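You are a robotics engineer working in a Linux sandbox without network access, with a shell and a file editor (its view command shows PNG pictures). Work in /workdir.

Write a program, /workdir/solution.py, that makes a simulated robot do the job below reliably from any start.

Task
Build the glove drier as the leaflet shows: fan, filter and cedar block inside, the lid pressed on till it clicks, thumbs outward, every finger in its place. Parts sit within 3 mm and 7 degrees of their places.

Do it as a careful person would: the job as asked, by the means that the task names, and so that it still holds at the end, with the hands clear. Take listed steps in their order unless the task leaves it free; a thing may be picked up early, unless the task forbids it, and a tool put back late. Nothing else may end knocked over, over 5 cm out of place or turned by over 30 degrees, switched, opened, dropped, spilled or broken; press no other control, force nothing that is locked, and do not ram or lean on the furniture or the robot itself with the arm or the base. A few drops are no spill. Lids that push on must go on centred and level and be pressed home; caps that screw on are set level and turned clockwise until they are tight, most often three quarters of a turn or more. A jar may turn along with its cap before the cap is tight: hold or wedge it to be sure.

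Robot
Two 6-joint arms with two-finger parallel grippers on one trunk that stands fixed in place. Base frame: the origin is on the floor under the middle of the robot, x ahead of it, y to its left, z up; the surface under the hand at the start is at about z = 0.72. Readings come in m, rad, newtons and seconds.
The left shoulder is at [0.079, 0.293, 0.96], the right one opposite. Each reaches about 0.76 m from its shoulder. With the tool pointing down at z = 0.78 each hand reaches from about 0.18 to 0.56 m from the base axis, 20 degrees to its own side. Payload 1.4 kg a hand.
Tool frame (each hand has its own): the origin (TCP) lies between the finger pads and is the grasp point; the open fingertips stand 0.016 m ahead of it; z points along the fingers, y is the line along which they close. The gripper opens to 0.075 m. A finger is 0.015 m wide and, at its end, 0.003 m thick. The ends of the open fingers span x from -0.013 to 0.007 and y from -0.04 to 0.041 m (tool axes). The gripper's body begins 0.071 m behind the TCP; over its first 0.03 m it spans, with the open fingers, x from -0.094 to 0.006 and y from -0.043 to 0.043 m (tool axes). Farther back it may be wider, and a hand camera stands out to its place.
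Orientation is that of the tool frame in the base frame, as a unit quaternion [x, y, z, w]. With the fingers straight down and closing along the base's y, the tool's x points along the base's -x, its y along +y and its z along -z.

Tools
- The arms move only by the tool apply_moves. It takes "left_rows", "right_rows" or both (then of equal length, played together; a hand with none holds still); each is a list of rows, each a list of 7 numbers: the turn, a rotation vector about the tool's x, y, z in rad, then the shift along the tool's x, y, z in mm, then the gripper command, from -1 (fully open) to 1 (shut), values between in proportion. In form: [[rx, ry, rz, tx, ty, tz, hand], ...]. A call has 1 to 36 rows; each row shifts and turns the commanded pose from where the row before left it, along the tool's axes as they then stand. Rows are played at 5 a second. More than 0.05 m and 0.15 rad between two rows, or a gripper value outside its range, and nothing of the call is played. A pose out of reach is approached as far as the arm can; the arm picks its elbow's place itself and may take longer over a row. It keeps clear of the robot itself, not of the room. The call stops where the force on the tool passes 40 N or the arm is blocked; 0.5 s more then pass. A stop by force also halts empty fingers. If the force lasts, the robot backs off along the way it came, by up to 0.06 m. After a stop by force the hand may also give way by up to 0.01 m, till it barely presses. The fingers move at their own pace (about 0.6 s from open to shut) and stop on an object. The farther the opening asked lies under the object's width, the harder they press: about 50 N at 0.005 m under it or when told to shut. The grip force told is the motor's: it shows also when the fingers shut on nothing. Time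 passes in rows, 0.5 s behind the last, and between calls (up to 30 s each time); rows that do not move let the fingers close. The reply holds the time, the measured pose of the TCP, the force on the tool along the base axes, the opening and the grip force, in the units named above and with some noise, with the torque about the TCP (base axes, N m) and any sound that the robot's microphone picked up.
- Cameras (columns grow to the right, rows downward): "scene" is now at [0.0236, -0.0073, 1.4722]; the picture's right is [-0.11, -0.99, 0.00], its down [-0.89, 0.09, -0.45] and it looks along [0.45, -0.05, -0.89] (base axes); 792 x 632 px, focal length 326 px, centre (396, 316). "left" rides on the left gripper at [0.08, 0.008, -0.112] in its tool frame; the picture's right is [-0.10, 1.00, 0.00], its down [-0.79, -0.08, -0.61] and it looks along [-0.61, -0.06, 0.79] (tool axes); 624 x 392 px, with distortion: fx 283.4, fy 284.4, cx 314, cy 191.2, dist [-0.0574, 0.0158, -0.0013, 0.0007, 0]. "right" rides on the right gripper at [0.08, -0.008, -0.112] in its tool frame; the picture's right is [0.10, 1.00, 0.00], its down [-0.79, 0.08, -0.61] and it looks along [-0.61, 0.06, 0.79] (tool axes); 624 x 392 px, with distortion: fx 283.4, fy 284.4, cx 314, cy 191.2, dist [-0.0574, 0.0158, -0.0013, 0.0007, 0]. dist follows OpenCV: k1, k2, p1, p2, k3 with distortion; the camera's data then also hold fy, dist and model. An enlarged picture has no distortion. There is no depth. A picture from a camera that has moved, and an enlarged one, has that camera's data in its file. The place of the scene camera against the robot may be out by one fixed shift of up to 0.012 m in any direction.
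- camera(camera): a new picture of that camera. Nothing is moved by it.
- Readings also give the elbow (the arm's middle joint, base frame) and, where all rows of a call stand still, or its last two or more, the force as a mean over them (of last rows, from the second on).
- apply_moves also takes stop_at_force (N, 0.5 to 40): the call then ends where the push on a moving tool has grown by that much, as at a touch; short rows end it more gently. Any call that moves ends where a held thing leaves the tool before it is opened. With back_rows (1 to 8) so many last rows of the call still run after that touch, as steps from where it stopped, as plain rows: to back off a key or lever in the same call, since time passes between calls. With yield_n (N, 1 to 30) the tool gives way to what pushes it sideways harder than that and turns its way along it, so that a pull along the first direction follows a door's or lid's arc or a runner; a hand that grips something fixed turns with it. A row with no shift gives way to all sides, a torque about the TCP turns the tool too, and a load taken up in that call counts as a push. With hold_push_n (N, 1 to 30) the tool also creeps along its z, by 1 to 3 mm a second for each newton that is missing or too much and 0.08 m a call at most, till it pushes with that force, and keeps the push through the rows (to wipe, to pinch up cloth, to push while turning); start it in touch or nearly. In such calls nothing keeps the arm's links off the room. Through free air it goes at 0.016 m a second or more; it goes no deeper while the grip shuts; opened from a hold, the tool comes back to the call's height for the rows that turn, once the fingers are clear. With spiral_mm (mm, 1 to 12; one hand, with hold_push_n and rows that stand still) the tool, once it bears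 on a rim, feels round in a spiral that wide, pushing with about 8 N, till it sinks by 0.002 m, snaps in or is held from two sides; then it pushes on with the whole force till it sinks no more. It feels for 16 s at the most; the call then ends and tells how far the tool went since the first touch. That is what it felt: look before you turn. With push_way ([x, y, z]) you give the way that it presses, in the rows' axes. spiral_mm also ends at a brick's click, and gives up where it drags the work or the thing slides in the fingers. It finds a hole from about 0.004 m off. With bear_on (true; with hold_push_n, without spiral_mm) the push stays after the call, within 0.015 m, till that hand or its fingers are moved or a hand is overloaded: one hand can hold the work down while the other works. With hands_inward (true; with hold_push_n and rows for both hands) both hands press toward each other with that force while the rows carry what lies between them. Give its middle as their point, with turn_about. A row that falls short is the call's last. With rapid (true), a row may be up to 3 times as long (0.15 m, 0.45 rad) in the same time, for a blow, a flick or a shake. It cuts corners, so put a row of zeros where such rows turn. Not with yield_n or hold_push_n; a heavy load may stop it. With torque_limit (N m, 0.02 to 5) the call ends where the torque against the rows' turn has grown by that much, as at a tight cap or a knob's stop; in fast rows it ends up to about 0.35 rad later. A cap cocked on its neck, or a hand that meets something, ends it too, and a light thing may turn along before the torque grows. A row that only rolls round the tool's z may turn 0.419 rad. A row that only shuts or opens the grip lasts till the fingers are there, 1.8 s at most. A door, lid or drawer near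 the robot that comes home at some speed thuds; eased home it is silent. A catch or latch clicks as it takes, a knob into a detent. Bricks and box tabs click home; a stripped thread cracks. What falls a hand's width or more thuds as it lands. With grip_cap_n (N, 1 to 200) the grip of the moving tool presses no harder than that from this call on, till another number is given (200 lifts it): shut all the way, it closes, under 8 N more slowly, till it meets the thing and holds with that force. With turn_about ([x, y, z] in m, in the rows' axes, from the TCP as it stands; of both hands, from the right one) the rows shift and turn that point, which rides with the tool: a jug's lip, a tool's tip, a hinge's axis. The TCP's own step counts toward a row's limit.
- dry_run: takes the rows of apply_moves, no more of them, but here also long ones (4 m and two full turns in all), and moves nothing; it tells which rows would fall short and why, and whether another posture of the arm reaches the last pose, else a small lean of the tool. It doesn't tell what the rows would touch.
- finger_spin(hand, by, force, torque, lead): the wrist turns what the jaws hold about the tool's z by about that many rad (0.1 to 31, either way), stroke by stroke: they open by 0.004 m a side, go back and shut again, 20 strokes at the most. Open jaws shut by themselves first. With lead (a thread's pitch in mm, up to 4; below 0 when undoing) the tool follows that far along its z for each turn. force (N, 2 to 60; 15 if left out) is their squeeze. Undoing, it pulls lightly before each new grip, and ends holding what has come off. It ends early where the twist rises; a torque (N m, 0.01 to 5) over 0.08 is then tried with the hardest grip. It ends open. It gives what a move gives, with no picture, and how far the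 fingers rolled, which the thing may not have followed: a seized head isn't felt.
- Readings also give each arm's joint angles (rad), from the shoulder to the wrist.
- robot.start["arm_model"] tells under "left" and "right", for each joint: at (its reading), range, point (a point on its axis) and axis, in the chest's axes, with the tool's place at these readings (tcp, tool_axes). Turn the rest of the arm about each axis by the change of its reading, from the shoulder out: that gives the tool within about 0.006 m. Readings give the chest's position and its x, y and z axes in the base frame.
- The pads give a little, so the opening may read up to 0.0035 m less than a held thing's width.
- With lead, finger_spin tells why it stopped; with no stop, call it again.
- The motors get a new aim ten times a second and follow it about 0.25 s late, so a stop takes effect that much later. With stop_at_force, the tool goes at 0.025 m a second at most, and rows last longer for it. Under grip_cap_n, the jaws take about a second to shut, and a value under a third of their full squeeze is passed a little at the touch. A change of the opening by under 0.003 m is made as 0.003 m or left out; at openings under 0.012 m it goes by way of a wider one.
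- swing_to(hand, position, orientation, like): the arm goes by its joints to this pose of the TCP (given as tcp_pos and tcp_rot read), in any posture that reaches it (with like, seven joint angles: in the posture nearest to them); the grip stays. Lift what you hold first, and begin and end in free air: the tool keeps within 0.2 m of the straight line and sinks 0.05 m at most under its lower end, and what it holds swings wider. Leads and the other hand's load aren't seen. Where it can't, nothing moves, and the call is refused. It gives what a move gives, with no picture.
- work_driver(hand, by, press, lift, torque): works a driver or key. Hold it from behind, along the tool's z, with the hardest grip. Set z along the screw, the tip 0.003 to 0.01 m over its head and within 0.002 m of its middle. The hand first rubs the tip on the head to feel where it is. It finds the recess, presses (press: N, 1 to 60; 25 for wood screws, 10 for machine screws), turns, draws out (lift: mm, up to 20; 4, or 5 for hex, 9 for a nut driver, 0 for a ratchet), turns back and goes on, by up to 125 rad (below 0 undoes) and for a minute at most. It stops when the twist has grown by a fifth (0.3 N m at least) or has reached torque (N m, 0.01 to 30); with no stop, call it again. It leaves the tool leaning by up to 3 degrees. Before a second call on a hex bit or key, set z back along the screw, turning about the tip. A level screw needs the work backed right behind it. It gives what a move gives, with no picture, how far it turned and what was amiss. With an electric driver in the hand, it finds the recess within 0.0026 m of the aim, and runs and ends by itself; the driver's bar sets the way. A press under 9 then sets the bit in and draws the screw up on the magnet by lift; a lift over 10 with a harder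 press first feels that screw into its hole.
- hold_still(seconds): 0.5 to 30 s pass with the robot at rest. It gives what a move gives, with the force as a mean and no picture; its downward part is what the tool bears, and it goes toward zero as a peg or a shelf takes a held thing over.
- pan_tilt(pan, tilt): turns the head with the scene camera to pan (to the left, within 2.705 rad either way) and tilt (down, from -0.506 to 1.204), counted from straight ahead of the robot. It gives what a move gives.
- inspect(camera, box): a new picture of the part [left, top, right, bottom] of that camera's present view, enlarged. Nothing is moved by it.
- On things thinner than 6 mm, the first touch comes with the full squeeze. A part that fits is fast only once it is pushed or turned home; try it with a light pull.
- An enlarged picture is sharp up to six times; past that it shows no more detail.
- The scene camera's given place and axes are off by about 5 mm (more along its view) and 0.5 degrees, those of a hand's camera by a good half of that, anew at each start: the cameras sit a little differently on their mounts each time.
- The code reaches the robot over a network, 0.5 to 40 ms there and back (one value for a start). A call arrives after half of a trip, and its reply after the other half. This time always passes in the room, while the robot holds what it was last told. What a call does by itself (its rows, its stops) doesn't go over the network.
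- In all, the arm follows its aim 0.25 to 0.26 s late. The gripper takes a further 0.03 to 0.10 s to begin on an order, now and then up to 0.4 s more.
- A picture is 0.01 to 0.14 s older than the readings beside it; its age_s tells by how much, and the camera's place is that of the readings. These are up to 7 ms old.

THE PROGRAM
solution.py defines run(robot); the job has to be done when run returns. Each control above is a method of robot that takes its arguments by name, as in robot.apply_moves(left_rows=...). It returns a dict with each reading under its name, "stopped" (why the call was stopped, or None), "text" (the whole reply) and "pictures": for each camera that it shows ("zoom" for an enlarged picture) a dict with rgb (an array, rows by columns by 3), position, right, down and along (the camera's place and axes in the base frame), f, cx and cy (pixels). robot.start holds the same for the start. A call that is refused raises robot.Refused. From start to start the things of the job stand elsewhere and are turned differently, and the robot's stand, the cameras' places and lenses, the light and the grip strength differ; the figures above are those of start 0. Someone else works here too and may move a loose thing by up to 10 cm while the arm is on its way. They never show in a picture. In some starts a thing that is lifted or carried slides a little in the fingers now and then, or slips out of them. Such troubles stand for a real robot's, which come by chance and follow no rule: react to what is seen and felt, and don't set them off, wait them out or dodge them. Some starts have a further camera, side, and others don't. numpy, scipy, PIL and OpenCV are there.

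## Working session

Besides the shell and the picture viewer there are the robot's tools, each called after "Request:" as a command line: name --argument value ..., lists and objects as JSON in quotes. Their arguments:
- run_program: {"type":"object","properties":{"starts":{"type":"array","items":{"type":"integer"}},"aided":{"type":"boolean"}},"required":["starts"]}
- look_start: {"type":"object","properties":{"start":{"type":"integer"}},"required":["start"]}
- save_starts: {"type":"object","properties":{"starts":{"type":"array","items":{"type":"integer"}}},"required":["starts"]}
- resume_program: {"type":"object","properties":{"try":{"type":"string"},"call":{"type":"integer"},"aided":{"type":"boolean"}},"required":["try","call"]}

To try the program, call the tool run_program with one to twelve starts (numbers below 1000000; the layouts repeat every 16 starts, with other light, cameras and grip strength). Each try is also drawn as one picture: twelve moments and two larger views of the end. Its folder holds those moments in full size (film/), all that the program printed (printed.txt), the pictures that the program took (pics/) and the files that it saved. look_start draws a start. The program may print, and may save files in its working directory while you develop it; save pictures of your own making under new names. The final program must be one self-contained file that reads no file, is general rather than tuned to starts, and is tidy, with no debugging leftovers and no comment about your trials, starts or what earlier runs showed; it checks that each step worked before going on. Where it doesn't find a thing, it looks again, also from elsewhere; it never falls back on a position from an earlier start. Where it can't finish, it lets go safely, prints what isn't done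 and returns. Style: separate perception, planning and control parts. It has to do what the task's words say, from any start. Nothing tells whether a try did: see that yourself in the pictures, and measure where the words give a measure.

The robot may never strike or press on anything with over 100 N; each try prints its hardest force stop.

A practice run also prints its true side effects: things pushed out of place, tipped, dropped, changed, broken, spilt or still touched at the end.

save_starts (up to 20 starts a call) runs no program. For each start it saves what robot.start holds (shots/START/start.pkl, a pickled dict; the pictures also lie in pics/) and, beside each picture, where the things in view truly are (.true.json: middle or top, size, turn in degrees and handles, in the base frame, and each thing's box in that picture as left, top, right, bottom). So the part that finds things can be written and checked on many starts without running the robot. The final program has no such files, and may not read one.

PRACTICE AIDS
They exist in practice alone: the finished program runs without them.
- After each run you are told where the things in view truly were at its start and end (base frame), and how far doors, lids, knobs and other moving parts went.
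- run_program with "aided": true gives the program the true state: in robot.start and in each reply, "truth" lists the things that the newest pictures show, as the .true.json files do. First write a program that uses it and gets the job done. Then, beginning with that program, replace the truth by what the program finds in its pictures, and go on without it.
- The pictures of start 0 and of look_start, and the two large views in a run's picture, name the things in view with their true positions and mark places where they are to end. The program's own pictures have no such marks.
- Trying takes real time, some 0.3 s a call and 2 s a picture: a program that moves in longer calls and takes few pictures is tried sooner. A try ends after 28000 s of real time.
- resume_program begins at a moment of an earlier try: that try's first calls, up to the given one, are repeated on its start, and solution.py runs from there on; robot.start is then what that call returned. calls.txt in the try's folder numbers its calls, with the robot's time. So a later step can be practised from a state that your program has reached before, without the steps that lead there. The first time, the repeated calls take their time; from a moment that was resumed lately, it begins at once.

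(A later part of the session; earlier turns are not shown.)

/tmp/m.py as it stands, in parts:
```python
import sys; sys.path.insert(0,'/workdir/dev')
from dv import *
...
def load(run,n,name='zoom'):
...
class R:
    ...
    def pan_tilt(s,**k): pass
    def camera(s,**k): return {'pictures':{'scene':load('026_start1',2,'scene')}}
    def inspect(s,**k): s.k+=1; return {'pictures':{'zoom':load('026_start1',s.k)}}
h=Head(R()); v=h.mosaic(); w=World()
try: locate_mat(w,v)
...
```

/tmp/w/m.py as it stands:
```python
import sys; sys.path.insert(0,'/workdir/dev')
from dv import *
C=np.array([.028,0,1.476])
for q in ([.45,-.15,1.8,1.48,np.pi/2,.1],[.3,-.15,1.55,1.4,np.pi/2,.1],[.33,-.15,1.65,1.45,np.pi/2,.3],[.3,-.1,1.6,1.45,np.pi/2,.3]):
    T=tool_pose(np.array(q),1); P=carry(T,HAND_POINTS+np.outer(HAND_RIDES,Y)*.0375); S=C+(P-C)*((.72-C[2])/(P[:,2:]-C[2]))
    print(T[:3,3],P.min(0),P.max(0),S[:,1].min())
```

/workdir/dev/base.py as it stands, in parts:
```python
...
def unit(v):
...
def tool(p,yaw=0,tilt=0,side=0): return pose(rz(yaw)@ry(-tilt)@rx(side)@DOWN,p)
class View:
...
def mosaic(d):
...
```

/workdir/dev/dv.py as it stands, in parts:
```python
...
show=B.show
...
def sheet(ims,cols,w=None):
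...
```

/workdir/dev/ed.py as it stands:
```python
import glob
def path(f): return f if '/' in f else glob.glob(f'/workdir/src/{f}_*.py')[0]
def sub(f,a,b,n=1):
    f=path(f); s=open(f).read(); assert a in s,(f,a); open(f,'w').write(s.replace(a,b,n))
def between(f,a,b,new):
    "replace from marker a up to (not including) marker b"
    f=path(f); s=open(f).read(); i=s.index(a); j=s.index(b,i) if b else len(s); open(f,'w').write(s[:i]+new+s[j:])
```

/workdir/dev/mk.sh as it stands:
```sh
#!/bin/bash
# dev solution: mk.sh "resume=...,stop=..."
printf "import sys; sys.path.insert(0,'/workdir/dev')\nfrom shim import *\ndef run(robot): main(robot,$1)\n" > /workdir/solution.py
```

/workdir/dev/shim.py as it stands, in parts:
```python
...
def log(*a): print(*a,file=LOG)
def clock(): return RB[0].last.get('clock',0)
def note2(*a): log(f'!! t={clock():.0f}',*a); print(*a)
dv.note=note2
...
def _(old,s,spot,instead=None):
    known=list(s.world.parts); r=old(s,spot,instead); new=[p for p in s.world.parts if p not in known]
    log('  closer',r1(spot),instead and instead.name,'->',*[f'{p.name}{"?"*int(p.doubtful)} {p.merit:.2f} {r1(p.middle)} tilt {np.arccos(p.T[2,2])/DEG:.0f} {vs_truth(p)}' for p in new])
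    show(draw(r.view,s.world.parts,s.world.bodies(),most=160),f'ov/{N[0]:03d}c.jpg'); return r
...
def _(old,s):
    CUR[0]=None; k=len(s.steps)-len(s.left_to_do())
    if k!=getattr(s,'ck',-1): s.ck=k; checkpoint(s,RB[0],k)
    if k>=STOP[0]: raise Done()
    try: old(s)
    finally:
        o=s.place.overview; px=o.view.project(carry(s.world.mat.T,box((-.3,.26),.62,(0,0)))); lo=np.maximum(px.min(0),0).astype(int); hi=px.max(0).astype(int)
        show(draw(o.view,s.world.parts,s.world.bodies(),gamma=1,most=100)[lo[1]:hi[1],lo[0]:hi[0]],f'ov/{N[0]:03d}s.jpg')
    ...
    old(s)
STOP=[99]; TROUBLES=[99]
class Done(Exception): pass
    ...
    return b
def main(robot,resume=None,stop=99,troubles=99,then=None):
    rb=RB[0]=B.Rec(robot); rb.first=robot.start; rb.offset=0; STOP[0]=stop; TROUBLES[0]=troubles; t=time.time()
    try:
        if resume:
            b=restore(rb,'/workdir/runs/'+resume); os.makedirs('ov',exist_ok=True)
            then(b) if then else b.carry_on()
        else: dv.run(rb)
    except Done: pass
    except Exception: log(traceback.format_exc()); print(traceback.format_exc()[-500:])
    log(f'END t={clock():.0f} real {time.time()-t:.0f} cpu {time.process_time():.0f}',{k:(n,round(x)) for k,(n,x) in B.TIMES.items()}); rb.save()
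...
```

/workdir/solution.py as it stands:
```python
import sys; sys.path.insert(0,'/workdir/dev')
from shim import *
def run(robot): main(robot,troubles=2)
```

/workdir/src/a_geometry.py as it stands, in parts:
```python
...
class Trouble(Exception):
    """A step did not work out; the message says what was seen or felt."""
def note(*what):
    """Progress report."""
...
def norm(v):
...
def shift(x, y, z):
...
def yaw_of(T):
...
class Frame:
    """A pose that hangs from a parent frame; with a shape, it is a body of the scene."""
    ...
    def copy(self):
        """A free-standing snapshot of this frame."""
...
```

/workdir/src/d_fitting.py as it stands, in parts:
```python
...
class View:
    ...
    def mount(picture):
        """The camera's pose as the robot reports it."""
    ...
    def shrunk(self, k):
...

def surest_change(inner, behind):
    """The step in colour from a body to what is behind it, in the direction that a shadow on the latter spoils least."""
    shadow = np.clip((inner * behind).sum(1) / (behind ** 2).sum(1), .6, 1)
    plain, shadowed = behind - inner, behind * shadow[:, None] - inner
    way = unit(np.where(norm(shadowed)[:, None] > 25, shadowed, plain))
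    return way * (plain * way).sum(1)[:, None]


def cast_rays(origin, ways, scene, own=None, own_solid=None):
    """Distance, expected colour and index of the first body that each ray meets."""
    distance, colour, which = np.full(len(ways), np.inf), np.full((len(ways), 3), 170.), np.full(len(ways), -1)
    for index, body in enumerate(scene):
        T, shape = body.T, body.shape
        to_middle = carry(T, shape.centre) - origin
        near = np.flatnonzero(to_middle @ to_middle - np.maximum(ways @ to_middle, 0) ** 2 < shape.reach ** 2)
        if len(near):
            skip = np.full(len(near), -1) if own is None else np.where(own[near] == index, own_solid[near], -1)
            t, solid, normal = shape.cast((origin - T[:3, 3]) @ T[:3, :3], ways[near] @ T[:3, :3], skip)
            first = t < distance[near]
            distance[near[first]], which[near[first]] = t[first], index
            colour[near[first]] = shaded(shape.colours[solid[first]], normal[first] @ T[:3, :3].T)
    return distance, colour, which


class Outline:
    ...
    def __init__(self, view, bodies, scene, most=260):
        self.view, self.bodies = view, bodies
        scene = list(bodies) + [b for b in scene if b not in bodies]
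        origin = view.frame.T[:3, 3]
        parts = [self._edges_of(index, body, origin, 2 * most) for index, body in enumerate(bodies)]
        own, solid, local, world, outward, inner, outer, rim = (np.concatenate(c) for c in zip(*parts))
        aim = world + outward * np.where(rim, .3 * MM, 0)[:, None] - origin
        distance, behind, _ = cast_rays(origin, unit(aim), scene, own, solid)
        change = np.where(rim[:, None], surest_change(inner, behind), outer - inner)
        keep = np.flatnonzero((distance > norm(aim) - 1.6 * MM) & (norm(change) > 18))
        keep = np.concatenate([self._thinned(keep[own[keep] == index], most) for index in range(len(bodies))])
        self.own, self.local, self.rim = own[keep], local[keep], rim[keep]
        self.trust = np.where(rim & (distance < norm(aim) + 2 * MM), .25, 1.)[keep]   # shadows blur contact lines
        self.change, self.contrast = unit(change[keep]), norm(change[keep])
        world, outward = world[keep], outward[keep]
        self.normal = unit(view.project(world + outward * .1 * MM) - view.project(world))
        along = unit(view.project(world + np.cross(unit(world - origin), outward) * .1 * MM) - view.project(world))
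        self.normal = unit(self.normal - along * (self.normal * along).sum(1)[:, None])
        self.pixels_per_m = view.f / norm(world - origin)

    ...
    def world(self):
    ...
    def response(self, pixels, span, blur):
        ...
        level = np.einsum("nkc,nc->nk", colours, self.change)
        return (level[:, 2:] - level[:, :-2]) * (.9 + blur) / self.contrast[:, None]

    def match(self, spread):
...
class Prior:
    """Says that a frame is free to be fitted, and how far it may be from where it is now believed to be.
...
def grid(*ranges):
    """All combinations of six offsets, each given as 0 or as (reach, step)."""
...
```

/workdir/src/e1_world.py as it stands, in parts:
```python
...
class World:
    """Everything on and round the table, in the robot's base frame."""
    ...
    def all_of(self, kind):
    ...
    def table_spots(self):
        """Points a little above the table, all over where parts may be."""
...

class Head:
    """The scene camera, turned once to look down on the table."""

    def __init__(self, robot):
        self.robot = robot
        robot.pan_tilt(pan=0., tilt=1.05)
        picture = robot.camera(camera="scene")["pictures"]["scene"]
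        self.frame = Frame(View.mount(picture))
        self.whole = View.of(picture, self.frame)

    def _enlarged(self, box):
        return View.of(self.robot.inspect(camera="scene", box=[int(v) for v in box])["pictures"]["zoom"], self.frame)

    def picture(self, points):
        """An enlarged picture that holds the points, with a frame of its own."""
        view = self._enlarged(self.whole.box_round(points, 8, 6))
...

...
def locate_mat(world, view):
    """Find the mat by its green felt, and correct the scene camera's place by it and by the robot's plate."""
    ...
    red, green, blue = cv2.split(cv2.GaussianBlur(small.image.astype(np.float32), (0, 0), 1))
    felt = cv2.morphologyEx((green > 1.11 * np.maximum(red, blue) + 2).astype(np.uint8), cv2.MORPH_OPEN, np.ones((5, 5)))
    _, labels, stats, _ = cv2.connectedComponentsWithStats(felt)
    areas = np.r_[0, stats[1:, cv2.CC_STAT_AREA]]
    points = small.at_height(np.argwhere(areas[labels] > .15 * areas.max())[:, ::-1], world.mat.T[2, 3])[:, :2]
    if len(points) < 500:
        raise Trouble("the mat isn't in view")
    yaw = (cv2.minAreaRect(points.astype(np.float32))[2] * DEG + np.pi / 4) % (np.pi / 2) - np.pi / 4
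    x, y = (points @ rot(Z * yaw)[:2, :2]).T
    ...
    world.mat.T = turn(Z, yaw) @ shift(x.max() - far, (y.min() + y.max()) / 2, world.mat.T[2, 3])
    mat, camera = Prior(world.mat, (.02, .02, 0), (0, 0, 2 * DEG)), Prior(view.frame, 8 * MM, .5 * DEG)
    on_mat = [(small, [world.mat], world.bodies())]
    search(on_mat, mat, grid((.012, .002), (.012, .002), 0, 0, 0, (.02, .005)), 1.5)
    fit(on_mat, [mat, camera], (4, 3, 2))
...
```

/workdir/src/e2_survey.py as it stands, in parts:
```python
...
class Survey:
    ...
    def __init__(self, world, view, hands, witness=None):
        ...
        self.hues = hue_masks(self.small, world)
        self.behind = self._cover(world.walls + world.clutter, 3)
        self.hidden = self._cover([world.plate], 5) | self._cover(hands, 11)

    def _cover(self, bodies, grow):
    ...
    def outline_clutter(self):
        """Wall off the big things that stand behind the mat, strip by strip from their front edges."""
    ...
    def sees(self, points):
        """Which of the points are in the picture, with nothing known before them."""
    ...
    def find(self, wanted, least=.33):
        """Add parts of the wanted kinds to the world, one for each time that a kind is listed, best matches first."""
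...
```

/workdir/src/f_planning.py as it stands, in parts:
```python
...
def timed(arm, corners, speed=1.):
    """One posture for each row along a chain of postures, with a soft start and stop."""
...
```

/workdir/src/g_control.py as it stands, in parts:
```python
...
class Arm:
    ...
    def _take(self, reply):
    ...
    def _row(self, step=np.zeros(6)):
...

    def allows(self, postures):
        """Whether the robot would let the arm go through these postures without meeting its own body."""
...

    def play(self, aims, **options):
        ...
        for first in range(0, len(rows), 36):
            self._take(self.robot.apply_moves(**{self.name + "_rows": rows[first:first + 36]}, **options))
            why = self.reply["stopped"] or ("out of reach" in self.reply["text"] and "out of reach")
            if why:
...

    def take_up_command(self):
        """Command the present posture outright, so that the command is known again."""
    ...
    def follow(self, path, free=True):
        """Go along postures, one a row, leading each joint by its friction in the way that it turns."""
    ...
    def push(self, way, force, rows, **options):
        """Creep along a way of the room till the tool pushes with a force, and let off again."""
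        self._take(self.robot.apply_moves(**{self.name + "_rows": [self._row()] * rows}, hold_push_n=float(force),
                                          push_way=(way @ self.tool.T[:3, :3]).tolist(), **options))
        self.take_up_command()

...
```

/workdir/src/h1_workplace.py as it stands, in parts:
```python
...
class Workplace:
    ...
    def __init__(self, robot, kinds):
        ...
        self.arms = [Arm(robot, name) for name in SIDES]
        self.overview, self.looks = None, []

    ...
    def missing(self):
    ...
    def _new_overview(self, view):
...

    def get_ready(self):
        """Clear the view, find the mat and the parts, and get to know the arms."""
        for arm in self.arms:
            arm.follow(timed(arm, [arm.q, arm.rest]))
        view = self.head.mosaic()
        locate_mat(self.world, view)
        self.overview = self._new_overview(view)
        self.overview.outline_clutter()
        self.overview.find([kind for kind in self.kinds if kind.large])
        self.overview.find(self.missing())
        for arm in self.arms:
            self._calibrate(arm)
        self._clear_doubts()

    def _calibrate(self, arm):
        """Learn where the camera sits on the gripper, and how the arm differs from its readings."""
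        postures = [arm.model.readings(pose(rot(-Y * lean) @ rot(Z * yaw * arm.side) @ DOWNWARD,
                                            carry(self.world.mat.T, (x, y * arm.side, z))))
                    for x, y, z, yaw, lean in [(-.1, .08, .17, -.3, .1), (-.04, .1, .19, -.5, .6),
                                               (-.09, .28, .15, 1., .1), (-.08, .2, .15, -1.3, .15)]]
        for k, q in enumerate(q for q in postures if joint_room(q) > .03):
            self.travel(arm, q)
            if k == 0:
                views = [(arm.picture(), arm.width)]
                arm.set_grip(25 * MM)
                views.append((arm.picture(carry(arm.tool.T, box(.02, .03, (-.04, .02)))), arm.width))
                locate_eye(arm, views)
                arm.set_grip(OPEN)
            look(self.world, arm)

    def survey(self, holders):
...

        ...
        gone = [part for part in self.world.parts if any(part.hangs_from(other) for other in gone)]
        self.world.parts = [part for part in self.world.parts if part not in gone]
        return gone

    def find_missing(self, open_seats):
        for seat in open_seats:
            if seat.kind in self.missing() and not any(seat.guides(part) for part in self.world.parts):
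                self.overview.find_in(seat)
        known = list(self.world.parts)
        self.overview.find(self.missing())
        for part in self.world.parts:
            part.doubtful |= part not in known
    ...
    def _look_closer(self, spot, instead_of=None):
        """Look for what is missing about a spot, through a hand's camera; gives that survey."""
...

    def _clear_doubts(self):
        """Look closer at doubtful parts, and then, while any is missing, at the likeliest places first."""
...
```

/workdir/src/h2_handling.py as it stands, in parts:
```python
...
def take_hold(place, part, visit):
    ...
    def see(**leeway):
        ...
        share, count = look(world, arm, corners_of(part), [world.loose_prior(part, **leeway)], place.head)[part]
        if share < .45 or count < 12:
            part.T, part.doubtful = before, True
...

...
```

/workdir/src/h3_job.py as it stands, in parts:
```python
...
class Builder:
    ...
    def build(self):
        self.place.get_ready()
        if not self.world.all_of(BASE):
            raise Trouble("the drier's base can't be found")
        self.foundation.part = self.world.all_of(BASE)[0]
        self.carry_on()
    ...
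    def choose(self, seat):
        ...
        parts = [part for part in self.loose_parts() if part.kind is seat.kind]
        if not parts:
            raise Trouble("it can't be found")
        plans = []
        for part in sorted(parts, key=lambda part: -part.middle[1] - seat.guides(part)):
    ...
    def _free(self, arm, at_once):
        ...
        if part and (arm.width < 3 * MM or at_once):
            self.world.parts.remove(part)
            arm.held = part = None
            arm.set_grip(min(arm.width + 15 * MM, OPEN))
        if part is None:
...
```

View /tmp/a.jpg

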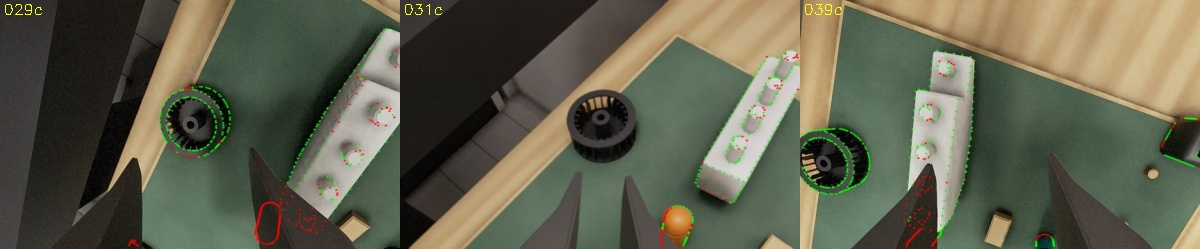

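```bash
cd /workdir; cat > /tmp/e.py <<'E'
import sys; sys.path.insert(0,'/workdir/dev')
from ed import *
between('d','def surest_change','def cast_rays','''def surest_change(inner, behind):
    """The step in colour from a body to what is behind it, in the direction that a shadow on the latter spoils least.

    Also tells where a shadow can turn the step round.
    """
    shadow = np.clip((inner * behind).sum(1) / (behind ** 2).sum(1), .6, 1)
    plain, shadowed = behind - inner, behind * shadow[:, None] - inner
    fickle = norm(shadowed) < 25
    way = unit(np.where(fickle[:, None], plain, shadowed))
    return way * (plain * way).sum(1)[:, None], fickle


''')
sub('d','''        change = np.where(rim[:, None], surest_change(inner, behind), outer - inner)
''','''        change, fickle = surest_change(inner, behind)
        change = np.where(rim[:, None], change, outer - inner)
''')
sub('d','''        self.own, self.local, self.rim = own[keep], local[keep], rim[keep]
''','''        self.own, self.local, self.rim, self.fickle = own[keep], local[keep], rim[keep], (fickle & rim)[keep]
''')
sub('d','''        return (level[:, 2:] - level[:, :-2]) * (.9 + blur) / self.contrast[:, None]
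''','''        steps = (level[:, 2:] - level[:, :-2]) * (.9 + blur) / self.contrast[:, None]
        return np.where(self.fickle[:, None], np.abs(steps), steps)
''')
sub('e2','''        self.behind = self._cover(world.walls + world.clutter, 3)
''','''        beyond = cv2.dilate(1 - self._cover([world.table], 1).astype(np.uint8), np.ones((7, 7))) > 0
        self.behind = self._cover(world.walls + world.clutter, 3) | beyond
''')
sub('e1','''    felt = cv2.morphologyEx((green > 1.11 * np.maximum(red, blue) + 2).astype(np.uint8), cv2.MORPH_OPEN, np.ones((5, 5)))
''','''    felt = (1.76 * green > red + blue + 2) & (green > np.maximum(red, blue))
    felt = cv2.morphologyEx(felt.astype(np.uint8), cv2.MORPH_OPEN, np.ones((5, 5)))
''')
sub('e1','areas[labels] > .15 * areas.max()','areas[labels] > .25 * areas.max()')
sub('e1','Prior(world.mat, (.02, .02, 0), (0, 0, 2 * DEG))','Prior(world.mat, (.02, .06, 0), (0, 0, 2 * DEG))')
sub('e1','grid((.012, .002), (.012, .002), 0, 0, 0, (.02, .005))','grid((.012, .002), (.12, .002), 0, 0, 0, (.02, .005))')
between('e1','class Head:','    def _enlarged','''class Head:
    """The scene camera."""

    POSES = [(0., 1.05), (0., 1.15), (.1, .98), (-.1, 1.1)]

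    def __init__(self, robot):
        self.robot, self.frame, self.whole = robot, None, None

    def turn(self, pan, tilt):
        self.robot.pan_tilt(pan=pan, tilt=tilt)
        picture = self.robot.camera(camera="scene")["pictures"]["scene"]
        self.frame = Frame(View.mount(picture))
        self.whole = View.of(picture, self.frame)

''')
between('h1','    def get_ready','    def _calibrate','''    def get_ready(self):
        """Clear the view, find the mat and the parts, and get to know the arms."""
        for arm in self.arms:
            arm.follow(timed(arm, [arm.q, arm.rest]))
        self._first_overview()
        self.overview.find(self.missing())
        for arm in self.arms:
            self._calibrate(arm)
        self.search_anew()
        self._clear_doubts()

    def _first_overview(self):
        """Turn the head one way after another till it makes out the mat, the base and the lid."""
        for pan, tilt in Head.POSES:
            self.head.turn(pan, tilt)
            view, self.world.parts, self.world.clutter = self.head.mosaic(), [], []
            try:
                locate_mat(self.world, view)
            except Trouble as trouble:
                note(trouble)
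                continue
            self.overview = self._new_overview(view)
            self.overview.outline_clutter()
            self.overview.find([BASE, LID])
            if len(self.world.parts) == 2:
                return
        raise Trouble("the drier's base and lid can't be found")

''')
sub('h1','self.overview, self.looks = None, []','self.overview, self.looks, self.spots, self.searched = None, [], None, None')
sub('h1','''        self.world.parts = [part for part in self.world.parts if part not in gone]
        return gone
''','''        self.world.parts = [part for part in self.world.parts if part not in gone]
        if gone:
            self.search_anew()
        return gone

    def search_anew(self):
        """Forget where missing parts have been looked for."""
        self.spots = self.world.table_spots()
        self.searched = np.zeros(len(self.spots))
''')
between('h1','    def _clear_doubts',None,'''    def _likeliest_spot(self):
        """Where to look next for what is missing, if anywhere: the more often a spot was seen, the less it promises."""
        promise = self.overview.promise(self.spots, self.missing()) * .08 ** self.searched
        nearness = np.exp(-(norm(self.spots[:, None] - self.spots) / .04) ** 2)
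        return self.spots[(nearness @ promise * promise ** .5).argmax()] if promise.max() > 1.7 else None

    def _clear_doubts(self):
        """Look closer at doubtful parts, and then, while any is missing, at the likeliest places first."""
        checked = []
        while True:
            doubtful = [part for part in self.world.parts if part.doubtful
                        and sum(norm(part.middle - spot) < .03 for spot in checked) < 2]
            spot = doubtful[0].middle if doubtful else self._likeliest_spot() if self.missing() else None
            if spot is None:
                return
            checked.append(spot)
            distance = norm((self.spots - spot)[:, :2])
            seen = distance < .035
            try:
                seen |= self._look_closer(spot, *doubtful[:1]).sees(self.spots) & (distance < .07)
            except Trouble as trouble:
                note(f"no closer look: {trouble}")
            self.searched += seen * (not doubtful)
''')
sub('h3','''        if not self.world.all_of(BASE):
            raise Trouble("the drier's base can't be found")
''','')
sub('h3','''        if not parts:
            raise''','''        if not parts:
            self.place.search_anew()
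            raise''')
sub('h3','''            self.world.parts.remove(part)
            arm.held''','''            self.world.parts.remove(part)
            self.place.search_anew()
            arm.held''')
sub('h2','if share < .45 or count < 12','if share < .4 or count < 12')
E
python /tmp/e.py; python /tmp/m.py 2>&1 | tail -3;  sed -i 's/^h=Head(R()); /h=Head(R()); h.turn(0,1); /' /tmp/m.py; python /tmp/m.py; python dev/s1.py 0 3 13 17 19 21 23 25 26
```

```text
    pixels = self.whole.project(box((.13, .76), .66, (.72, .72)))
             ^^^^^^^^^^^^^^^^^^
AttributeError: 'NoneType' object has no attribute 'project'
[ 0.4182 -0.0998  0.729 ] 0.00022739556189259284 [(0.7604508710569797, 260)]Traceback (most recent call last):
  File "/workdir/dev/s1.py", line 7, in <module>
    locate_mat(w,v); t1=time.time()
    ~~~~~~~~~~^^^^^
  File "/workdir/src/e1_world.py", line 148, in locate_mat
    raise Trouble("the mat's edges aren't where its felt is")
dv.Trouble: the mat's edges aren't where its felt is
```

```bash
cd /workdir; cat > /tmp/m2.py <<'E'
import sys; sys.path.insert(0,'/workdir/dev')
from dv import *
ims=[]
for s in (0,3,13,17,19,21,23,25,26):
    img,f,c,T,tr=pickle.load(open(f'/workdir/data/m{s}.pkl','rb')); v=View(img,f,c,Frame(T.copy())); w=World(); small=v.shrunk(3)
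    red, green, blue = cv2.split(cv2.GaussianBlur(small.image.astype(np.float32), (0, 0), 1))
    felt = (1.76 * green > red + blue + 2) & (green > np.maximum(red, blue))
    im=small.image.copy(); im[felt]=(255,0,255); ims.append(im)
    try: locate_mat(w,v); ok=1
    except Trouble: ok=0
    print(s,ok,w.mat.T[:3,3],round(yaw_of(w.mat.T),3))
show(sheet(ims,3,1300),'/tmp/a.jpg')
E
python /tmp/m2.py
```

```text
0 0 [ 0.5244 -0.008   0.729 ] 0.006
3 1 [0.468  0.0128 0.729 ] 0.001
13 0 [0.471  0.0003 0.729 ] -0.003
17 0 [ 0.4533 -0.1008  0.729 ] -0.004
19 1 [ 0.4631 -0.0141  0.729 ] -0.005
21 1 [0.4204 0.051  0.729 ] -0.001
23 1 [ 0.4615 -0.0062  0.729 ] -0.001
25 1 [ 0.4202 -0.0493  0.729 ] 0.0
26 0 [ 0.4629 -0.0546  0.729 ] -0.001
```

View /tmp/a.jpg

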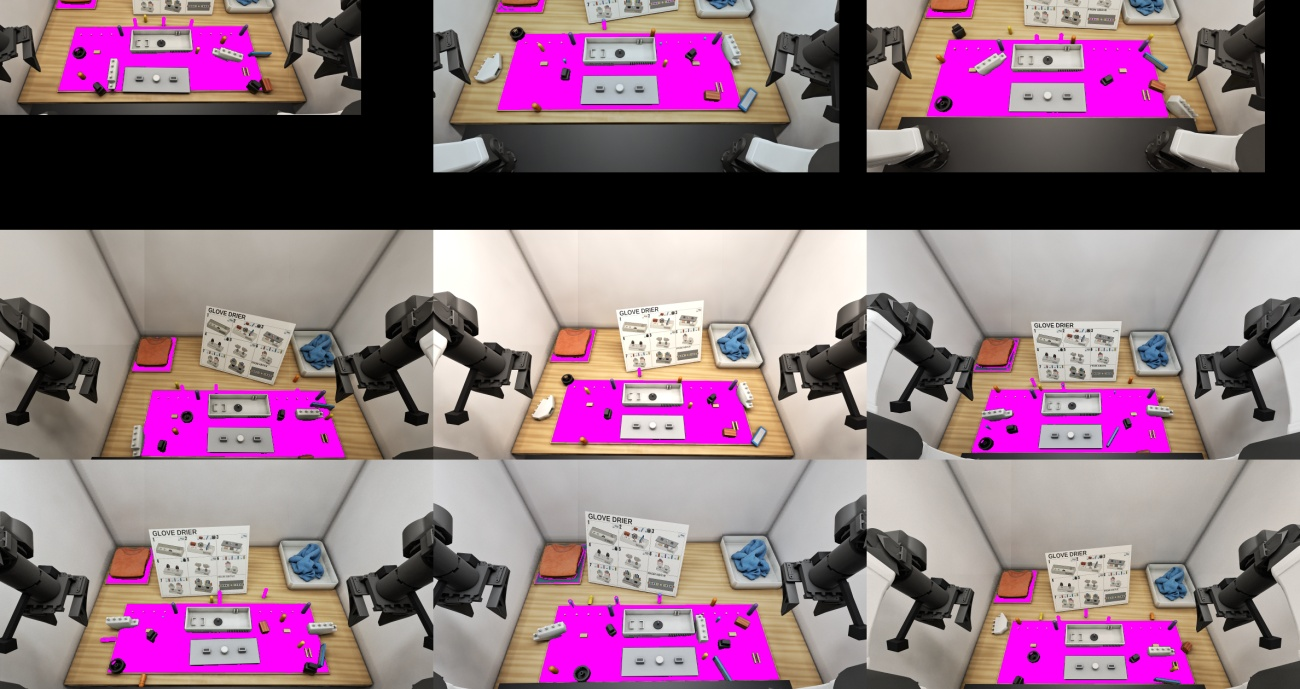

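```bash
cd /workdir; python - <<'E'
import sys; sys.path.insert(0,'/workdir/dev')
from ed import *
sub('e1','cv2.MORPH_OPEN, np.ones((5, 5)))\n    _, labels','cv2.MORPH_OPEN, np.ones((3, 25)))\n    _, labels')
sub('e1','grid((.012, .002), (.12, .002), 0, 0, 0, (.02, .005))','grid((.02, .002), (.1, .002), 0, 0, 0, (.015, .005))')
E
python /tmp/m.py; python /tmp/m2.py; python dev/s1.py 0 3 13 17 19 21 23 25 26
```

```text
the mat's edges aren't where its felt is
[ 0.349  -0.1009  0.729 ] 0.009052448696340192 [(0.11134347941740763, 260)]
0 0 [ 0.4227 -0.0002  0.729 ] 0.001
3 1 [0.4678 0.0128 0.729 ] 0.001
13 1 [0.4197 0.0006 0.729 ] -0.0
17 0 [ 0.3503 -0.0963  0.729 ] 0.01
19 1 [ 0.4626 -0.0139  0.729 ] -0.005
21 1 [0.4203 0.051  0.729 ] -0.001
23 0 [ 0.4429 -0.0002  0.729 ] 0.01
25 0 [ 0.3982 -0.0484  0.729 ] -0.004
26 1 [ 0.4194 -0.05    0.729 ] 0.0Traceback (most recent call last):
  File "/workdir/dev/s1.py", line 7, in <module>
    locate_mat(w,v); t1=time.time()
    ~~~~~~~~~~^^^^^
  File "/workdir/src/e1_world.py", line 148, in locate_mat
    raise Trouble("the mat's edges aren't where its felt is")
dv.Trouble: the mat's edges aren't where its felt is
```

```bash
cd /workdir; python - <<'E'
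import sys; sys.path.insert(0,'/workdir/dev')
from ed import *
sub('e1','np.ones((3, 25)))\n    _, labels','np.ones((5, 5)))\n    _, labels')
between('e1','    yaw = (cv2.minAreaRect','    mat, camera =','''    (_, right), (far, left) = np.percentile(points, (3, 97), axis=0)
    world.mat.T = shift(far - 90 * MM, (right + left) / 2, world.mat.T[2, 3])
''')
sub('e1','grid((.02, .002), (.1, .002), 0, 0, 0, (.015, .005))','grid((.024, .002), (.06, .002), 0, 0, 0, (.03, .005))')
sub('e1','Prior(world.mat, (.02, .06, 0), (0, 0, 2 * DEG))','Prior(world.mat, (.02, .04, 0), (0, 0, 2 * DEG))')
E
sed -i 's/    try: locate_mat(w,v); ok=1/    import dv; s0=dv.search\n    def sp(si,pr,*a):\n        b=pr.frame.T[:3,3]; r=s0(si,pr,*a); print("   guess err",((b-pr.frame.T[:3,3])*1e3).round(),end=" "); return r\n    dv.search=sp\n    try: locate_mat(w,v); ok=1/; s/    print(s,ok/    dv.search=s0; print(s,ok/' /tmp/m2.py; python /tmp/m.py; python /tmp/m2.py; python dev/s1.py 0 3 13 17 19 21 23 25 26
```

```text
[ 0.4182 -0.0998  0.729 ] 0.00023172970353831156 [(0.7725000118227953, 260)]
   guess err [8. 5. 0.] 0 1 [ 0.4713 -0.0056  0.729 ] 0.002
   guess err [8. 2. 0.] 3 1 [0.4688 0.0128 0.729 ] 0.001
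   guess err [6. 6. 0.] 13 1 [0.4198 0.0007 0.729 ] -0.0
   guess err [6. 4. 0.] 17 1 [ 0.4172 -0.1014  0.729 ] 0.0
   guess err [4. 4. 0.] 19 1 [ 0.4635 -0.0137  0.729 ] -0.005
   guess err [ 4. -0.  0.] 21 1 [0.4204 0.051  0.729 ] -0.001
   guess err [6. 4. 0.] 23 1 [ 0.4605 -0.0059  0.729 ] -0.001
   guess err [ 4. -3.  0.] 25 1 [ 0.4202 -0.0492  0.729 ] 0.0
   guess err [6. 2. 0.] 26 1 [ 0.4195 -0.05    0.729 ] 0.0
0 mat err [ 1.3 -5.6  0. ] 0.14 cam [-0.  1.  7. -8. -2.  2.] t 0.9 13.6 missing []
   cedar block 0.85 ? [ 0.264 -0.444  0.741] (np.float64(0.1), 0, 0, 0)
   medium finger 1.0 ? [0.577 0.123 0.761] (np.float64(0.8), 0, 0, 0)
   filter 0.64 ? [ 0.409 -0.456  0.743] (np.float64(0.6), 0, 9, 9)
   wrist tube 0.65 ? [0.246 0.248 0.761] (np.float64(4.1), -1, 7, 0)
3 mat err [-1.2 12.8 -0. ] 0.03 cam [ 0. -2.  0. -4. -3.  2.] t 0.8 12.0 missing []
   thumb 0.82 ? [0.245 0.302 0.753] (np.float64(1.0), 0, 0, 0)
   medium finger 0.77 ? [0.614 0.083 0.753] (np.float64(5.3), 0, 12, 0)
   filter 0.82 ? [ 0.278 -0.452  0.73 ] (np.float64(0.2), 0, 95, 95)
   palm 0.79 ? [ 0.462 -0.425  0.768] (np.float64(0.4), 0, 0, 0)
   palm 0.51 ? [0.409 0.522 0.735] (np.float64(0.9), 0, 90, 90)
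   fan 0.83 ? [0.565 0.45  0.741] (np.float64(0.1), 0, 0, 0)
13 mat err [-0.2  0.7 -0. ] -0.02 cam [ 3.  6. -0. -2. -2. -3.] t 1.0 8.5 missing ['palm']
   thumb 0.85 ? [0.418 0.435 0.753] (np.float64(0.3), 0, 0, 0)
   little finger 0.8 ? [ 0.522 -0.436  0.754] (np.float64(0.6), 0, 0, 0)
   filter 0.87 ? [ 0.412 -0.433  0.744] (np.float64(0.4), -1, 0, 0)
   wrist tube 0.64 ? [0.552 0.39  0.755] (np.float64(3.0), -2, 14, 11)
17 mat err [-2.8 -1.4  0. ] 0.0 cam [ 6. -4. 11.  2. -8. -3.] t 0.9 9.2 missing []
   cedar block 0.47 ? [ 0.177 -0.355  0.757] (np.float64(22.3), 0, 90, 24)
19 mat err [ -6.5 -13.7   0. ] -0.29 cam [-0.  3.  7.  1.  3. -2.] t 0.8 9.6 missing []
   thumb 0.86 ? [ 0.556 -0.152  0.753] None
   medium finger 0.67 ? [0.606 0.055 0.753] (np.float64(2.4), 0, 6, 0)
   filter 0.54 ? [ 0.27  -0.481  0.724] (np.float64(6.7), 0, 90, 95)
   palm 0.84 ? [ 0.454 -0.452  0.768] (np.float64(0.5), 0, 1, 0)
   palm 0.69 ? [0.406 0.495 0.736] (np.float64(1.8), 0, 87, 90)
   fan 0.84 ? [0.562 0.423 0.741] (np.float64(0.3), 0, 0, 0)
   wrist tube 0.7 ? [ 0.442 -0.291  0.759] (np.float64(0.7), 1, 1, 0)
21 mat err [ 0.4  1.  -0. ] -0.04 cam [ 9.  8. -6.  5. -4.  4.] t 0.9 9.0 missing []
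   cedar block 0.45 ? [ 0.18  -0.258  0.746] (np.float64(8.4), -3, 15, 24)
23 mat err [-9.5 -5.9 -0. ] -0.05 cam [-0. -1.  0.  0. -1.  0.] t 0.8 9.8 missing []
   thumb 0.41 ? [0.203 0.285 0.729] (np.float64(0.1), 0, 90, 90)
   little finger 0.8 SURE [0.584 0.024 0.745] (np.float64(5.0), 0, 0, 0)
   medium finger 0.91 ? [ 0.599 -0.014  0.728] (np.float64(9.3), 0, 90, 76)
   medium finger 0.53 ? [0.378 0.467 0.728] (np.float64(0.6), 0, 90, 90)
   palm 0.79 ? [ 0.413 -0.444  0.768] (np.float64(0.8), 0, 0, 0)
25 mat err [ 0.2  0.8 -0. ] 0.01 cam [ 6. 10. -3.  8. 11.  6.] t 0.9 8.7 missing []
   thumb 0.91 ? [ 0.525 -0.295  0.753] None
   little finger 0.57 ? [0.548 0.246 0.734] (np.float64(10.8), 0, 74, 90)
   medium finger 0.99 ? [0.524 0.124 0.761] (np.float64(0.4), 0, 0, 0)
   medium finger 0.68 ? [ 0.548 -0.06   0.753] (np.float64(2.4), 0, 5, 0)
26 mat err [-0.5  0.  -0. ] 0.02 cam [-1.  7.  8.  3. -5. -1.] t 0.8 9.4 missing []
   cedar block 0.86 ? [ 0.365 -0.496  0.739] (np.float64(0.9), -2, 16, 17)
   thumb 0.69 ? [ 0.555 -0.372  0.729] None
   little finger 0.68 ? [0.547 0.235 0.734] (np.float64(10.7), 0, 71, 90)
   palm 0.71 ? [0.505 0.446 0.734] (np.float64(1.2), 0, 90, 90)
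   wrist tube 0.92 ? [0.194 0.28  0.758] (np.float64(0.2), 0, 0, 0)
```

```bash
cd /workdir; python - <<'E'
import sys; sys.path.insert(0,'/workdir/dev')
from ed import *
sub('e1','far - 90 * MM','far - 96 * MM')
sub('g','''    def allows(self, postures):''','''    def _move(self, rows, **options):
        try:
            self._take(self.robot.apply_moves(**{self.name + "_rows": rows}, **options))
        except self.robot.Refused as refusal:
            self.take_up_command()
            raise Trouble(f"the {self.name} arm refuses to move: {refusal}")

    def allows(self, postures):''')
sub('g','''            self._take(self.robot.apply_moves(**{self.name + "_rows": rows[first:first + 36]}, **options))
''','''            self._move(rows[first:first + 36], **options)
''')
sub('g','''        self._take(self.robot.apply_moves(**{self.name + "_rows": [self._row()] * rows}, hold_push_n=float(force),
                                          push_way=(way @ self.tool.T[:3, :3]).tolist(), **options))
''','''        self._move([self._row()] * rows, hold_push_n=float(force), push_way=(way @ self.tool.T[:3, :3]).tolist(), **options)
''')
S='/workdir/dev/shim.py'
sub(S,"def note2(*a): log(f'!! t={clock():.0f}',*a); print(*a)","def note2(*a): log(f'!! t={clock():.0f}',*a)")
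sub(S,"    if k>=STOP[0]: raise Done()","    if k>=STOP[0] or clock()>LIMIT[0]: raise Done()")
sub(S,"STOP=[99];","LIMIT=[9e9]; STOP=[99];")
sub(S,"troubles=99,then=None):\n","troubles=99,then=None,limit=2400):\n    LIMIT[0]=limit\n")
sub(S,"    known=list(s.world.parts); r=old","    if clock()>LIMIT[0]: raise Done()\n    known=list(s.world.parts); r=old")
E
cat > dev/sm.sh <<'E'
#!/bin/bash
# short summary of runs: sm.sh 026 [width of trouble lines]
for d in /workdir/runs/$1_start*; do echo "$(basename $d): done $(tail -1 $d/ck.txt | cut -d' ' -f1) spirals $(grep -c spiral $d/log.txt) stops $(grep -c STOP $d/log.txt) closer $(grep -c '  closer' $d/log.txt) $(grep END $d/log.txt | cut -c1-32)"; grep -E '^!!|Error' $d/log.txt | cut -c3-${2:-110} | head -${3:-14}; done
E
dev/mk.sh "troubles=8,limit=2000"
```

```text
(no output)
```

Request:
run_program --starts '[1,2,3,4]' --aided true

```text
start 1: the program ran to its end; ended at 121 s after 103 calls; force stops 0; side effects: none; picture: runs/027_start1/film.png
truly, at the start (base frame, m): glove drier base middle [0.42, -0.1, 0.752], turned -90.0 degrees; fan wheel middle [0.369, 0.139, 0.741], turned -14.0 degrees; air filter middle [0.428, -0.499, 0.744], turned 171.0 degrees; cedar block middle [0.182, -0.364, 0.738], turned 98.0 degrees; wrist tube middle [0.231, 0.227, 0.758], turned 166.0 degrees; drier palm middle [0.247, 0.33, 0.768], turned -173.0 degrees; little finger tube middle [0.546, 0.207, 0.745], turned 111.0 degrees; medium finger tube middle [0.217, 0.175, 0.761], turned 180.0 degrees; long finger tube middle [0.475, 0.095, 0.766], turned -90.0 degrees; medium finger tube middle [0.51, 0.171, 0.761], turned -155.0 degrees; thumb tube middle [0.295, 0.182, 0.753], turned -61.0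 degrees; wrist tube middle [0.375, -0.291, 0.758], turned 162.0 degrees; drier palm middle [0.375, -0.414, 0.768], turned -90.0 degrees; little finger tube middle [0.368, -0.508, 0.754], turned 3.0 degrees; medium finger tube middle [0.514, 0.006, 0.761], turned -121.0 degrees; long finger tube middle [0.475, -0.495, 0.766], turned -90.0 degrees
truly, at the end (base frame, m): glove drier base middle [0.42, -0.1, 0.752], turned -90.0 degrees; fan wheel middle [0.369, 0.139, 0.741], turned -14.0 degrees; air filter middle [0.428, -0.499, 0.744], turned 171.0 degrees; cedar block middle [0.182, -0.364, 0.738], turned 98.0 degrees; wrist tube middle [0.231, 0.227, 0.758], turned 166.0 degrees; drier palm middle [0.247, 0.33, 0.768], turned -173.0 degrees; little finger tube middle [0.546, 0.207, 0.745], turned 111.0 degrees; medium finger tube middle [0.217, 0.175, 0.761], turned 180.0 degrees; long finger tube middle [0.475, 0.095, 0.766], turned -90.0 degrees; medium finger tube middle [0.51, 0.171, 0.761], turned -155.0 degrees; thumb tube middle [0.295, 0.182, 0.753], turned -61.0 degrees; wrist tube middle [0.375, -0.291, 0.758], turned 162.0 degrees; drier palm middle [0.375, -0.414, 0.768], turned -90.0 degrees; little finger tube middle [0.368, -0.508, 0.754], turned 3.0 degrees; medium finger tube middle [0.514, 0.006, 0.761], turned -121.0 degrees; long finger tube middle [0.475, -0.495, 0.766], turned -90.0 degrees

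start 2: the program ran to its end; ended at 641 s after 690 calls; force stops 0; side effects: none; picture: runs/027_start2/film.png
truly, at the start (base frame, m): glove drier base middle [0.42, -0.05, 0.752], turned -90.0 degrees; fan wheel middle [0.212, 0.259, 0.741], turned 27.0 degrees; air filter middle [0.363, -0.259, 0.744], turned -4.0 degrees; cedar block middle [0.309, -0.336, 0.741], turned 118.0 degrees; wrist tube middle [0.495, 0.376, 0.758], turned -1.0 degrees; drier palm middle [0.311, 0.315, 0.768], turned 99.0 degrees; little finger tube middle [0.576, 0.104, 0.745], turned 81.0 degrees; medium finger tube middle [0.349, 0.156, 0.761], turned 112.0 degrees; long finger tube middle [0.475, 0.145, 0.766], turned -90.0 degrees; medium finger tube middle [0.42, 0.251, 0.761], turned -119.0 degrees; thumb tube middle [0.314, 0.221, 0.753], turned -21.0 degrees; wrist tube middle [0.308, -0.233, 0.758], turned -24.0 degrees; little finger tube middle [0.363, -0.461, 0.754], turned -109.0 degrees; medium finger tube middle [0.525, 0.058, 0.761], turned -116.0 degrees; long finger tube middle [0.475, -0.445, 0.766], turned -90.0 degrees; medium finger tube middle [0.489, -0.245, 0.761], turned 118.0 degrees
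truly, at the end (base frame, m): glove drier base middle [0.42, -0.05, 0.752], turned -90.0 degrees; fan wheel middle [0.42, -0.05, 0.753], turned -167.0 degrees; air filter middle [0.421, -0.13, 0.752], turned 90.0 degrees; cedar block middle [0.42, 0.039, 0.749], turned -90.0 degrees; wrist tube middle [0.421, 0.022, 0.809], turned -91.0 degrees; drier palm middle [0.421, 0.035, 0.859], turned 89.0 degrees; little finger tube middle [0.576, 0.104, 0.745], turned 81.0 degrees; medium finger tube middle [0.349, 0.156, 0.761], turned 112.0 degrees; long finger tube middle [0.475, 0.145, 0.766], turned -90.0 degrees; medium finger tube middle [0.42, 0.251, 0.761], turned -119.0 degrees; thumb tube middle [0.314, 0.221, 0.753], turned -21.0 degrees; wrist tube middle [0.42, -0.122, 0.809], turned 90.0 degrees; drier palm middle [0.264, -0.544, 0.734], turned -17.0 degrees; little finger tube middle [0.281, -0.31, 0.754], turned -110.0 degrees; medium finger tube middle [0.525, 0.058, 0.761], turned -116.0 degrees; long finger tube middle [0.475, -0.445, 0.766], turned -90.0 degrees

start 3: the program ran to its end; ended at 174 s after 187 calls; force stops 0; side effects: none; picture: runs/027_start3/film.png
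truly, at the start (base frame, m): glove drier base middle [0.47, 0.0, 0.752], turned -90.0 degrees; fan wheel middle [0.567, 0.437, 0.741], turned 135.0 degrees; air filter middle [0.279, -0.465, 0.73], turned 90.0 degrees; cedar block middle [0.288, -0.333, 0.741], turned -96.0 degrees; wrist tube middle [0.365, 0.201, 0.758], turned 174.0 degrees; drier palm middle [0.411, 0.509, 0.734], turned -12.0 degrees; little finger tube middle [0.491, 0.318, 0.754], turned 95.0 degrees; medium finger tube middle [0.413, 0.206, 0.761], turned -78.0 degrees; long finger tube middle [0.525, 0.195, 0.766], turned -90.0 degrees; medium finger tube middle [0.61, 0.069, 0.752], turned 95.0 degrees; thumb tube middle [0.246, 0.289, 0.753], turned -86.0 degrees; wrist tube middle [0.45, -0.278, 0.758], turned -50.0 degrees; drier palm middle [0.463, -0.438, 0.768], turned -173.0 degrees; little finger tube middle [0.416, -0.175, 0.754], turned -1.0 degrees; medium finger tube middle [0.487, -0.16, 0.761], turned -178.0 degrees; long finger tube middle [0.525, -0.395, 0.766], turned -90.0 degrees
truly, at the end (base frame, m): glove drier base middle [0.47, 0.0, 0.752], turned -90.0 degrees; fan wheel middle [0.567, 0.437, 0.741], turned 135.0 degrees; air filter middle [0.279, -0.465, 0.73], turned 90.0 degrees; cedar block middle [0.47, 0.088, 0.749], turned 90.0 degrees; wrist tube middle [0.365, 0.201, 0.758], turned 174.0 degrees; drier palm middle [0.411, 0.509, 0.734], turned -12.0 degrees; little finger tube middle [0.491, 0.318, 0.754], turned 95.0 degrees; medium finger tube middle [0.413, 0.206, 0.761], turned -78.0 degrees; long finger tube middle [0.525, 0.195, 0.766], turned -90.0 degrees; medium finger tube middle [0.61, 0.069, 0.752], turned 95.0 degrees; thumb tube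 middle [0.246, 0.289, 0.753], turned -86.0 degrees; wrist tube middle [0.45, -0.278, 0.758], turned -50.0 degrees; drier palm middle [0.463, -0.438, 0.768], turned -173.0 degrees; little finger tube middle [0.416, -0.175, 0.754], turned -1.0 degrees; medium finger tube middle [0.487, -0.16, 0.761], turned -178.0 degrees; long finger tube middle [0.525, -0.395, 0.766], turned -90.0 degrees

start 4: the program ran to its end; ended at 174 s after 196 calls; force stops 0; side effects: none; picture: runs/027_start4/film.png
truly, at the start (base frame, m): glove drier base middle [0.42, -0.05, 0.752], turned -90.0 degrees; fan wheel middle [0.202, 0.211, 0.741], turned -95.0 degrees; air filter middle [0.252, -0.44, 0.744], turned -166.0 degrees; cedar block middle [0.198, -0.239, 0.741], turned -7.0 degrees; wrist tube middle [0.294, 0.302, 0.758], turned -102.0 degrees; drier palm middle [0.289, 0.186, 0.768], turned 74.0 degrees; little finger tube middle [0.5, -0.051, 0.754], turned 37.0 degrees; medium finger tube middle [0.252, 0.398, 0.752], turned 153.0 degrees; long finger tube middle [0.475, 0.145, 0.766], turned -90.0 degrees; medium finger tube middle [0.483, 0.257, 0.761], turned -96.0 degrees; thumb tube middle [0.344, 0.306, 0.753], turned 105.0 degrees; wrist tube middle [0.358, -0.231, 0.758], turned 57.0 degrees; drier palm middle [0.397, -0.555, 0.734], turned 174.0 degrees; little finger tube middle [0.252, -0.266, 0.754], turned -175.0 degrees; medium finger tube middle [0.526, -0.299, 0.761], turned 28.0 degrees; long finger tube middle [0.475, -0.445, 0.766], turned -90.0 degrees
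truly, at the end (base frame, m): glove drier base middle [0.42, -0.05, 0.752], turned -90.0 degrees; fan wheel middle [0.202, 0.211, 0.741], turned -95.0 degrees; air filter middle [0.252, -0.44, 0.744], turned -166.0 degrees; cedar block middle [0.198, -0.239, 0.741], turned -7.0 degrees; wrist tube middle [0.294, 0.302, 0.758], turned -102.0 degrees; drier palm middle [0.289, 0.186, 0.768], turned 74.0 degrees; little finger tube middle [0.5, -0.051, 0.754], turned 37.0 degrees; medium finger tube middle [0.252, 0.398, 0.752], turned 153.0 degrees; long finger tube middle [0.475, 0.145, 0.766], turned -90.0 degrees; medium finger tube middle [0.483, 0.257, 0.761], turned -96.0 degrees; thumb tube middle [0.344, 0.306, 0.753], turned 105.0 degrees; wrist tube middle [0.358, -0.231, 0.758], turned 57.0 degrees; drier palm middle [0.397, -0.555, 0.734], turned 174.0 degrees; little finger tube middle [0.36, -0.43, 0.754], turned 125.0 degrees; medium finger tube middle [0.526, -0.299, 0.761], turned 28.0 degrees; long finger tube middle [0.475, -0.445, 0.766], turned -90.0 degrees
```

```bash
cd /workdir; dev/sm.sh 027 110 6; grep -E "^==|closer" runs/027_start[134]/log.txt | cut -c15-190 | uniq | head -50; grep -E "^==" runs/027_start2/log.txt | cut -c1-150
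```

```text
027_start1: done 0 spirals 0 stops 0 closer 2 END t=80 real 204 cpu 60 {'apply
 t=80 cedar block: no hand can get at it
 t=80 cedar block: no hand can get at it
 t=80 cedar block: no hand can get at it
 t=80 cedar block: no hand can get at it
 t=80 cedar block: no hand can get at it
 t=80 cedar block: no hand can get at it
027_start2: done 7 spirals 1 stops 2 closer 2 END t=625 real 988 cpu 131 {'app
 t=247 filter: the filter doesn't sit right
 t=625 right palm: no hand can get at it
 t=625 right palm: no hand can get at it
 t=625 right palm: no hand can get at it
 t=625 right palm: no hand can get at it
 t=625 right palm: no hand can get at it
027_start3: done 1 spirals 0 stops 0 closer 5 END t=157 real 269 cpu 52 {'appl
 t=157 filter: no hand can get at it
 t=157 filter: no hand can get at it
 t=157 filter: no hand can get at it
 t=157 filter: no hand can get at it
 t=157 filter: no hand can get at it
 t=157 filter: no hand can get at it
027_start4: done 0 spirals 0 stops 1 closer 3 END t=128 real 269 cpu 88 {'appl
 t=128 cedar block: no hand can get at it
 t=128 cedar block: no hand can get at it
 t=128 cedar block: no hand can get at it
 t=128 cedar block: no hand can get at it
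 t=128 cedar block: no hand can get at it
 t=128 cedar block: no hand can get at it
1/log.txt:  closer [178.3 -363.3 739.2] cedar block -> cedar block 0.55 [180.4 -362.8 741.0] tilt 0 e-t[-1.6 1.2 3.0] y98.0 t24
1/log.txt:  closer [214.9 175.1 761.0] medium finger -> medium finger 0.79 [214.8 175.0 761.0] tilt 0 e-t[-2.2 0.0 0.0] y180.0 t0
3/log.txt:  closer [612.1 82.2 753.0] medium finger ->
3/log.txt:  closer [277.4 -455.3 724.0] filter -> filter 0.71 [277.3 -453.2 730.0] tilt 94 e-t[-1.7 11.8 -0.0] y90.0 t95
3/log.txt:  closer [461.1 -425.8 768.1] palm -> palm 0.88 [461.5 -426.3 767.9] tilt 0 e-t[-1.5 11.7 -0.1] y-173.0 t0
3/log.txt:  closer [408.3 521.2 735.1] palm -> palm 0.67 [408.5 522.0 734.0] tilt 90 e-t[-2.5 13.0 0.0] y-12.0 t90
3/log.txt:  closer [564.5 449.4 741.0] fan -> medium finger 0.48 [711.3 409.2 727.9] tilt 90  fan 0.82 [564.8 449.8 741.0] tilt 0 e-t[-2.2 12.8 -0.0] y135.0 t0
3/log.txt:== cedar block t=101 cedar block@[286.2 -320.9 741.0] right z[0.0 0.6 -0.8] y[-1.0 -0.0 -0.0]  cpu 5
4/log.txt:  closer [525.2 -299.3 761.0] medium finger -> medium finger 0.72 [525.3 -298.9 761.1] tilt 1 e-t[-0.7 0.1 0.1] y28.0 t0
4/log.txt:  closer [615.2 -310.2 752.0] medium finger -> medium finger 0.65 [615.6 -310.3 752.0] tilt 0 
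4/log.txt:  closer [396.2 -554.2 734.0] palm -> palm 0.66 [395.7 -554.5 734.0] tilt 90 e-t[-1.3 0.5 -0.0] y174.0 t90
4/log.txt:== cedar block t=76 little finger@[251.1 -266.1 754.0] right z[-0.1 0.0 -1.0] y[0.0 1.0 0.0] STOP[358.8 -429.8 729.0][0.0 0.0 1.0] cpu 18
== cedar block t=85 cedar block@[309.0 -335.4 741.0] right z[0.0 -0.3 -1.0] y[1.0 0.0 0.0]  cpu 1
== filter t=134 filter@[363.1 -258.8 744.0] right z[0.1 0.0 -1.0] y[0.0 1.0 0.0]  cpu 0
== filter t=254 filter@[416.9 -128.9 753.7] right z[0.0 0.0 -1.0] y[0.0 1.0 0.0]  cpu 0
== fan t=279 fan@[212.0 258.6 741.0] left z[-0.5 0.0 -0.9] y[0.0 1.0 0.0] STOP[400.0 330.0 729.0][0.0 0.0 1.0] cpu 8
== fan t=329 fan@[402.3 330.9 740.8] left z[-0.4 0.0 -0.9] y[-0.0 -1.0 -0.0]  cpu 2
== lid t=382 lid@[265.0 -49.6 744.6] right z[-0.1 0.1 -1.0] y[-0.9 -0.5 0.0]  cpu 0
== left wrist tube t=454 wrist tube@[494.5 375.3 758.0] left z[0.0 -0.3 -1.0] y[1.0 0.0 0.0]  cpu 0
== right wrist tube t=497 wrist tube@[307.9 -232.5 758.0] right z[0.0 -0.1 -1.0] y[1.0 0.0 0.0]  cpu 0
== left palm t=540 palm@[310.6 314.8 768.0] left z[0.0 -0.4 -0.9] y[1.0 0.0 0.0]  cpu 0
== right palm t=587 little finger@[363.3 -460.9 754.0] right z[0.0 0.0 -1.0] y[0.0 1.0 0.0] STOP[280.1 -10.1 729.0][0.0 0.0 1.0] cpu 10
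```

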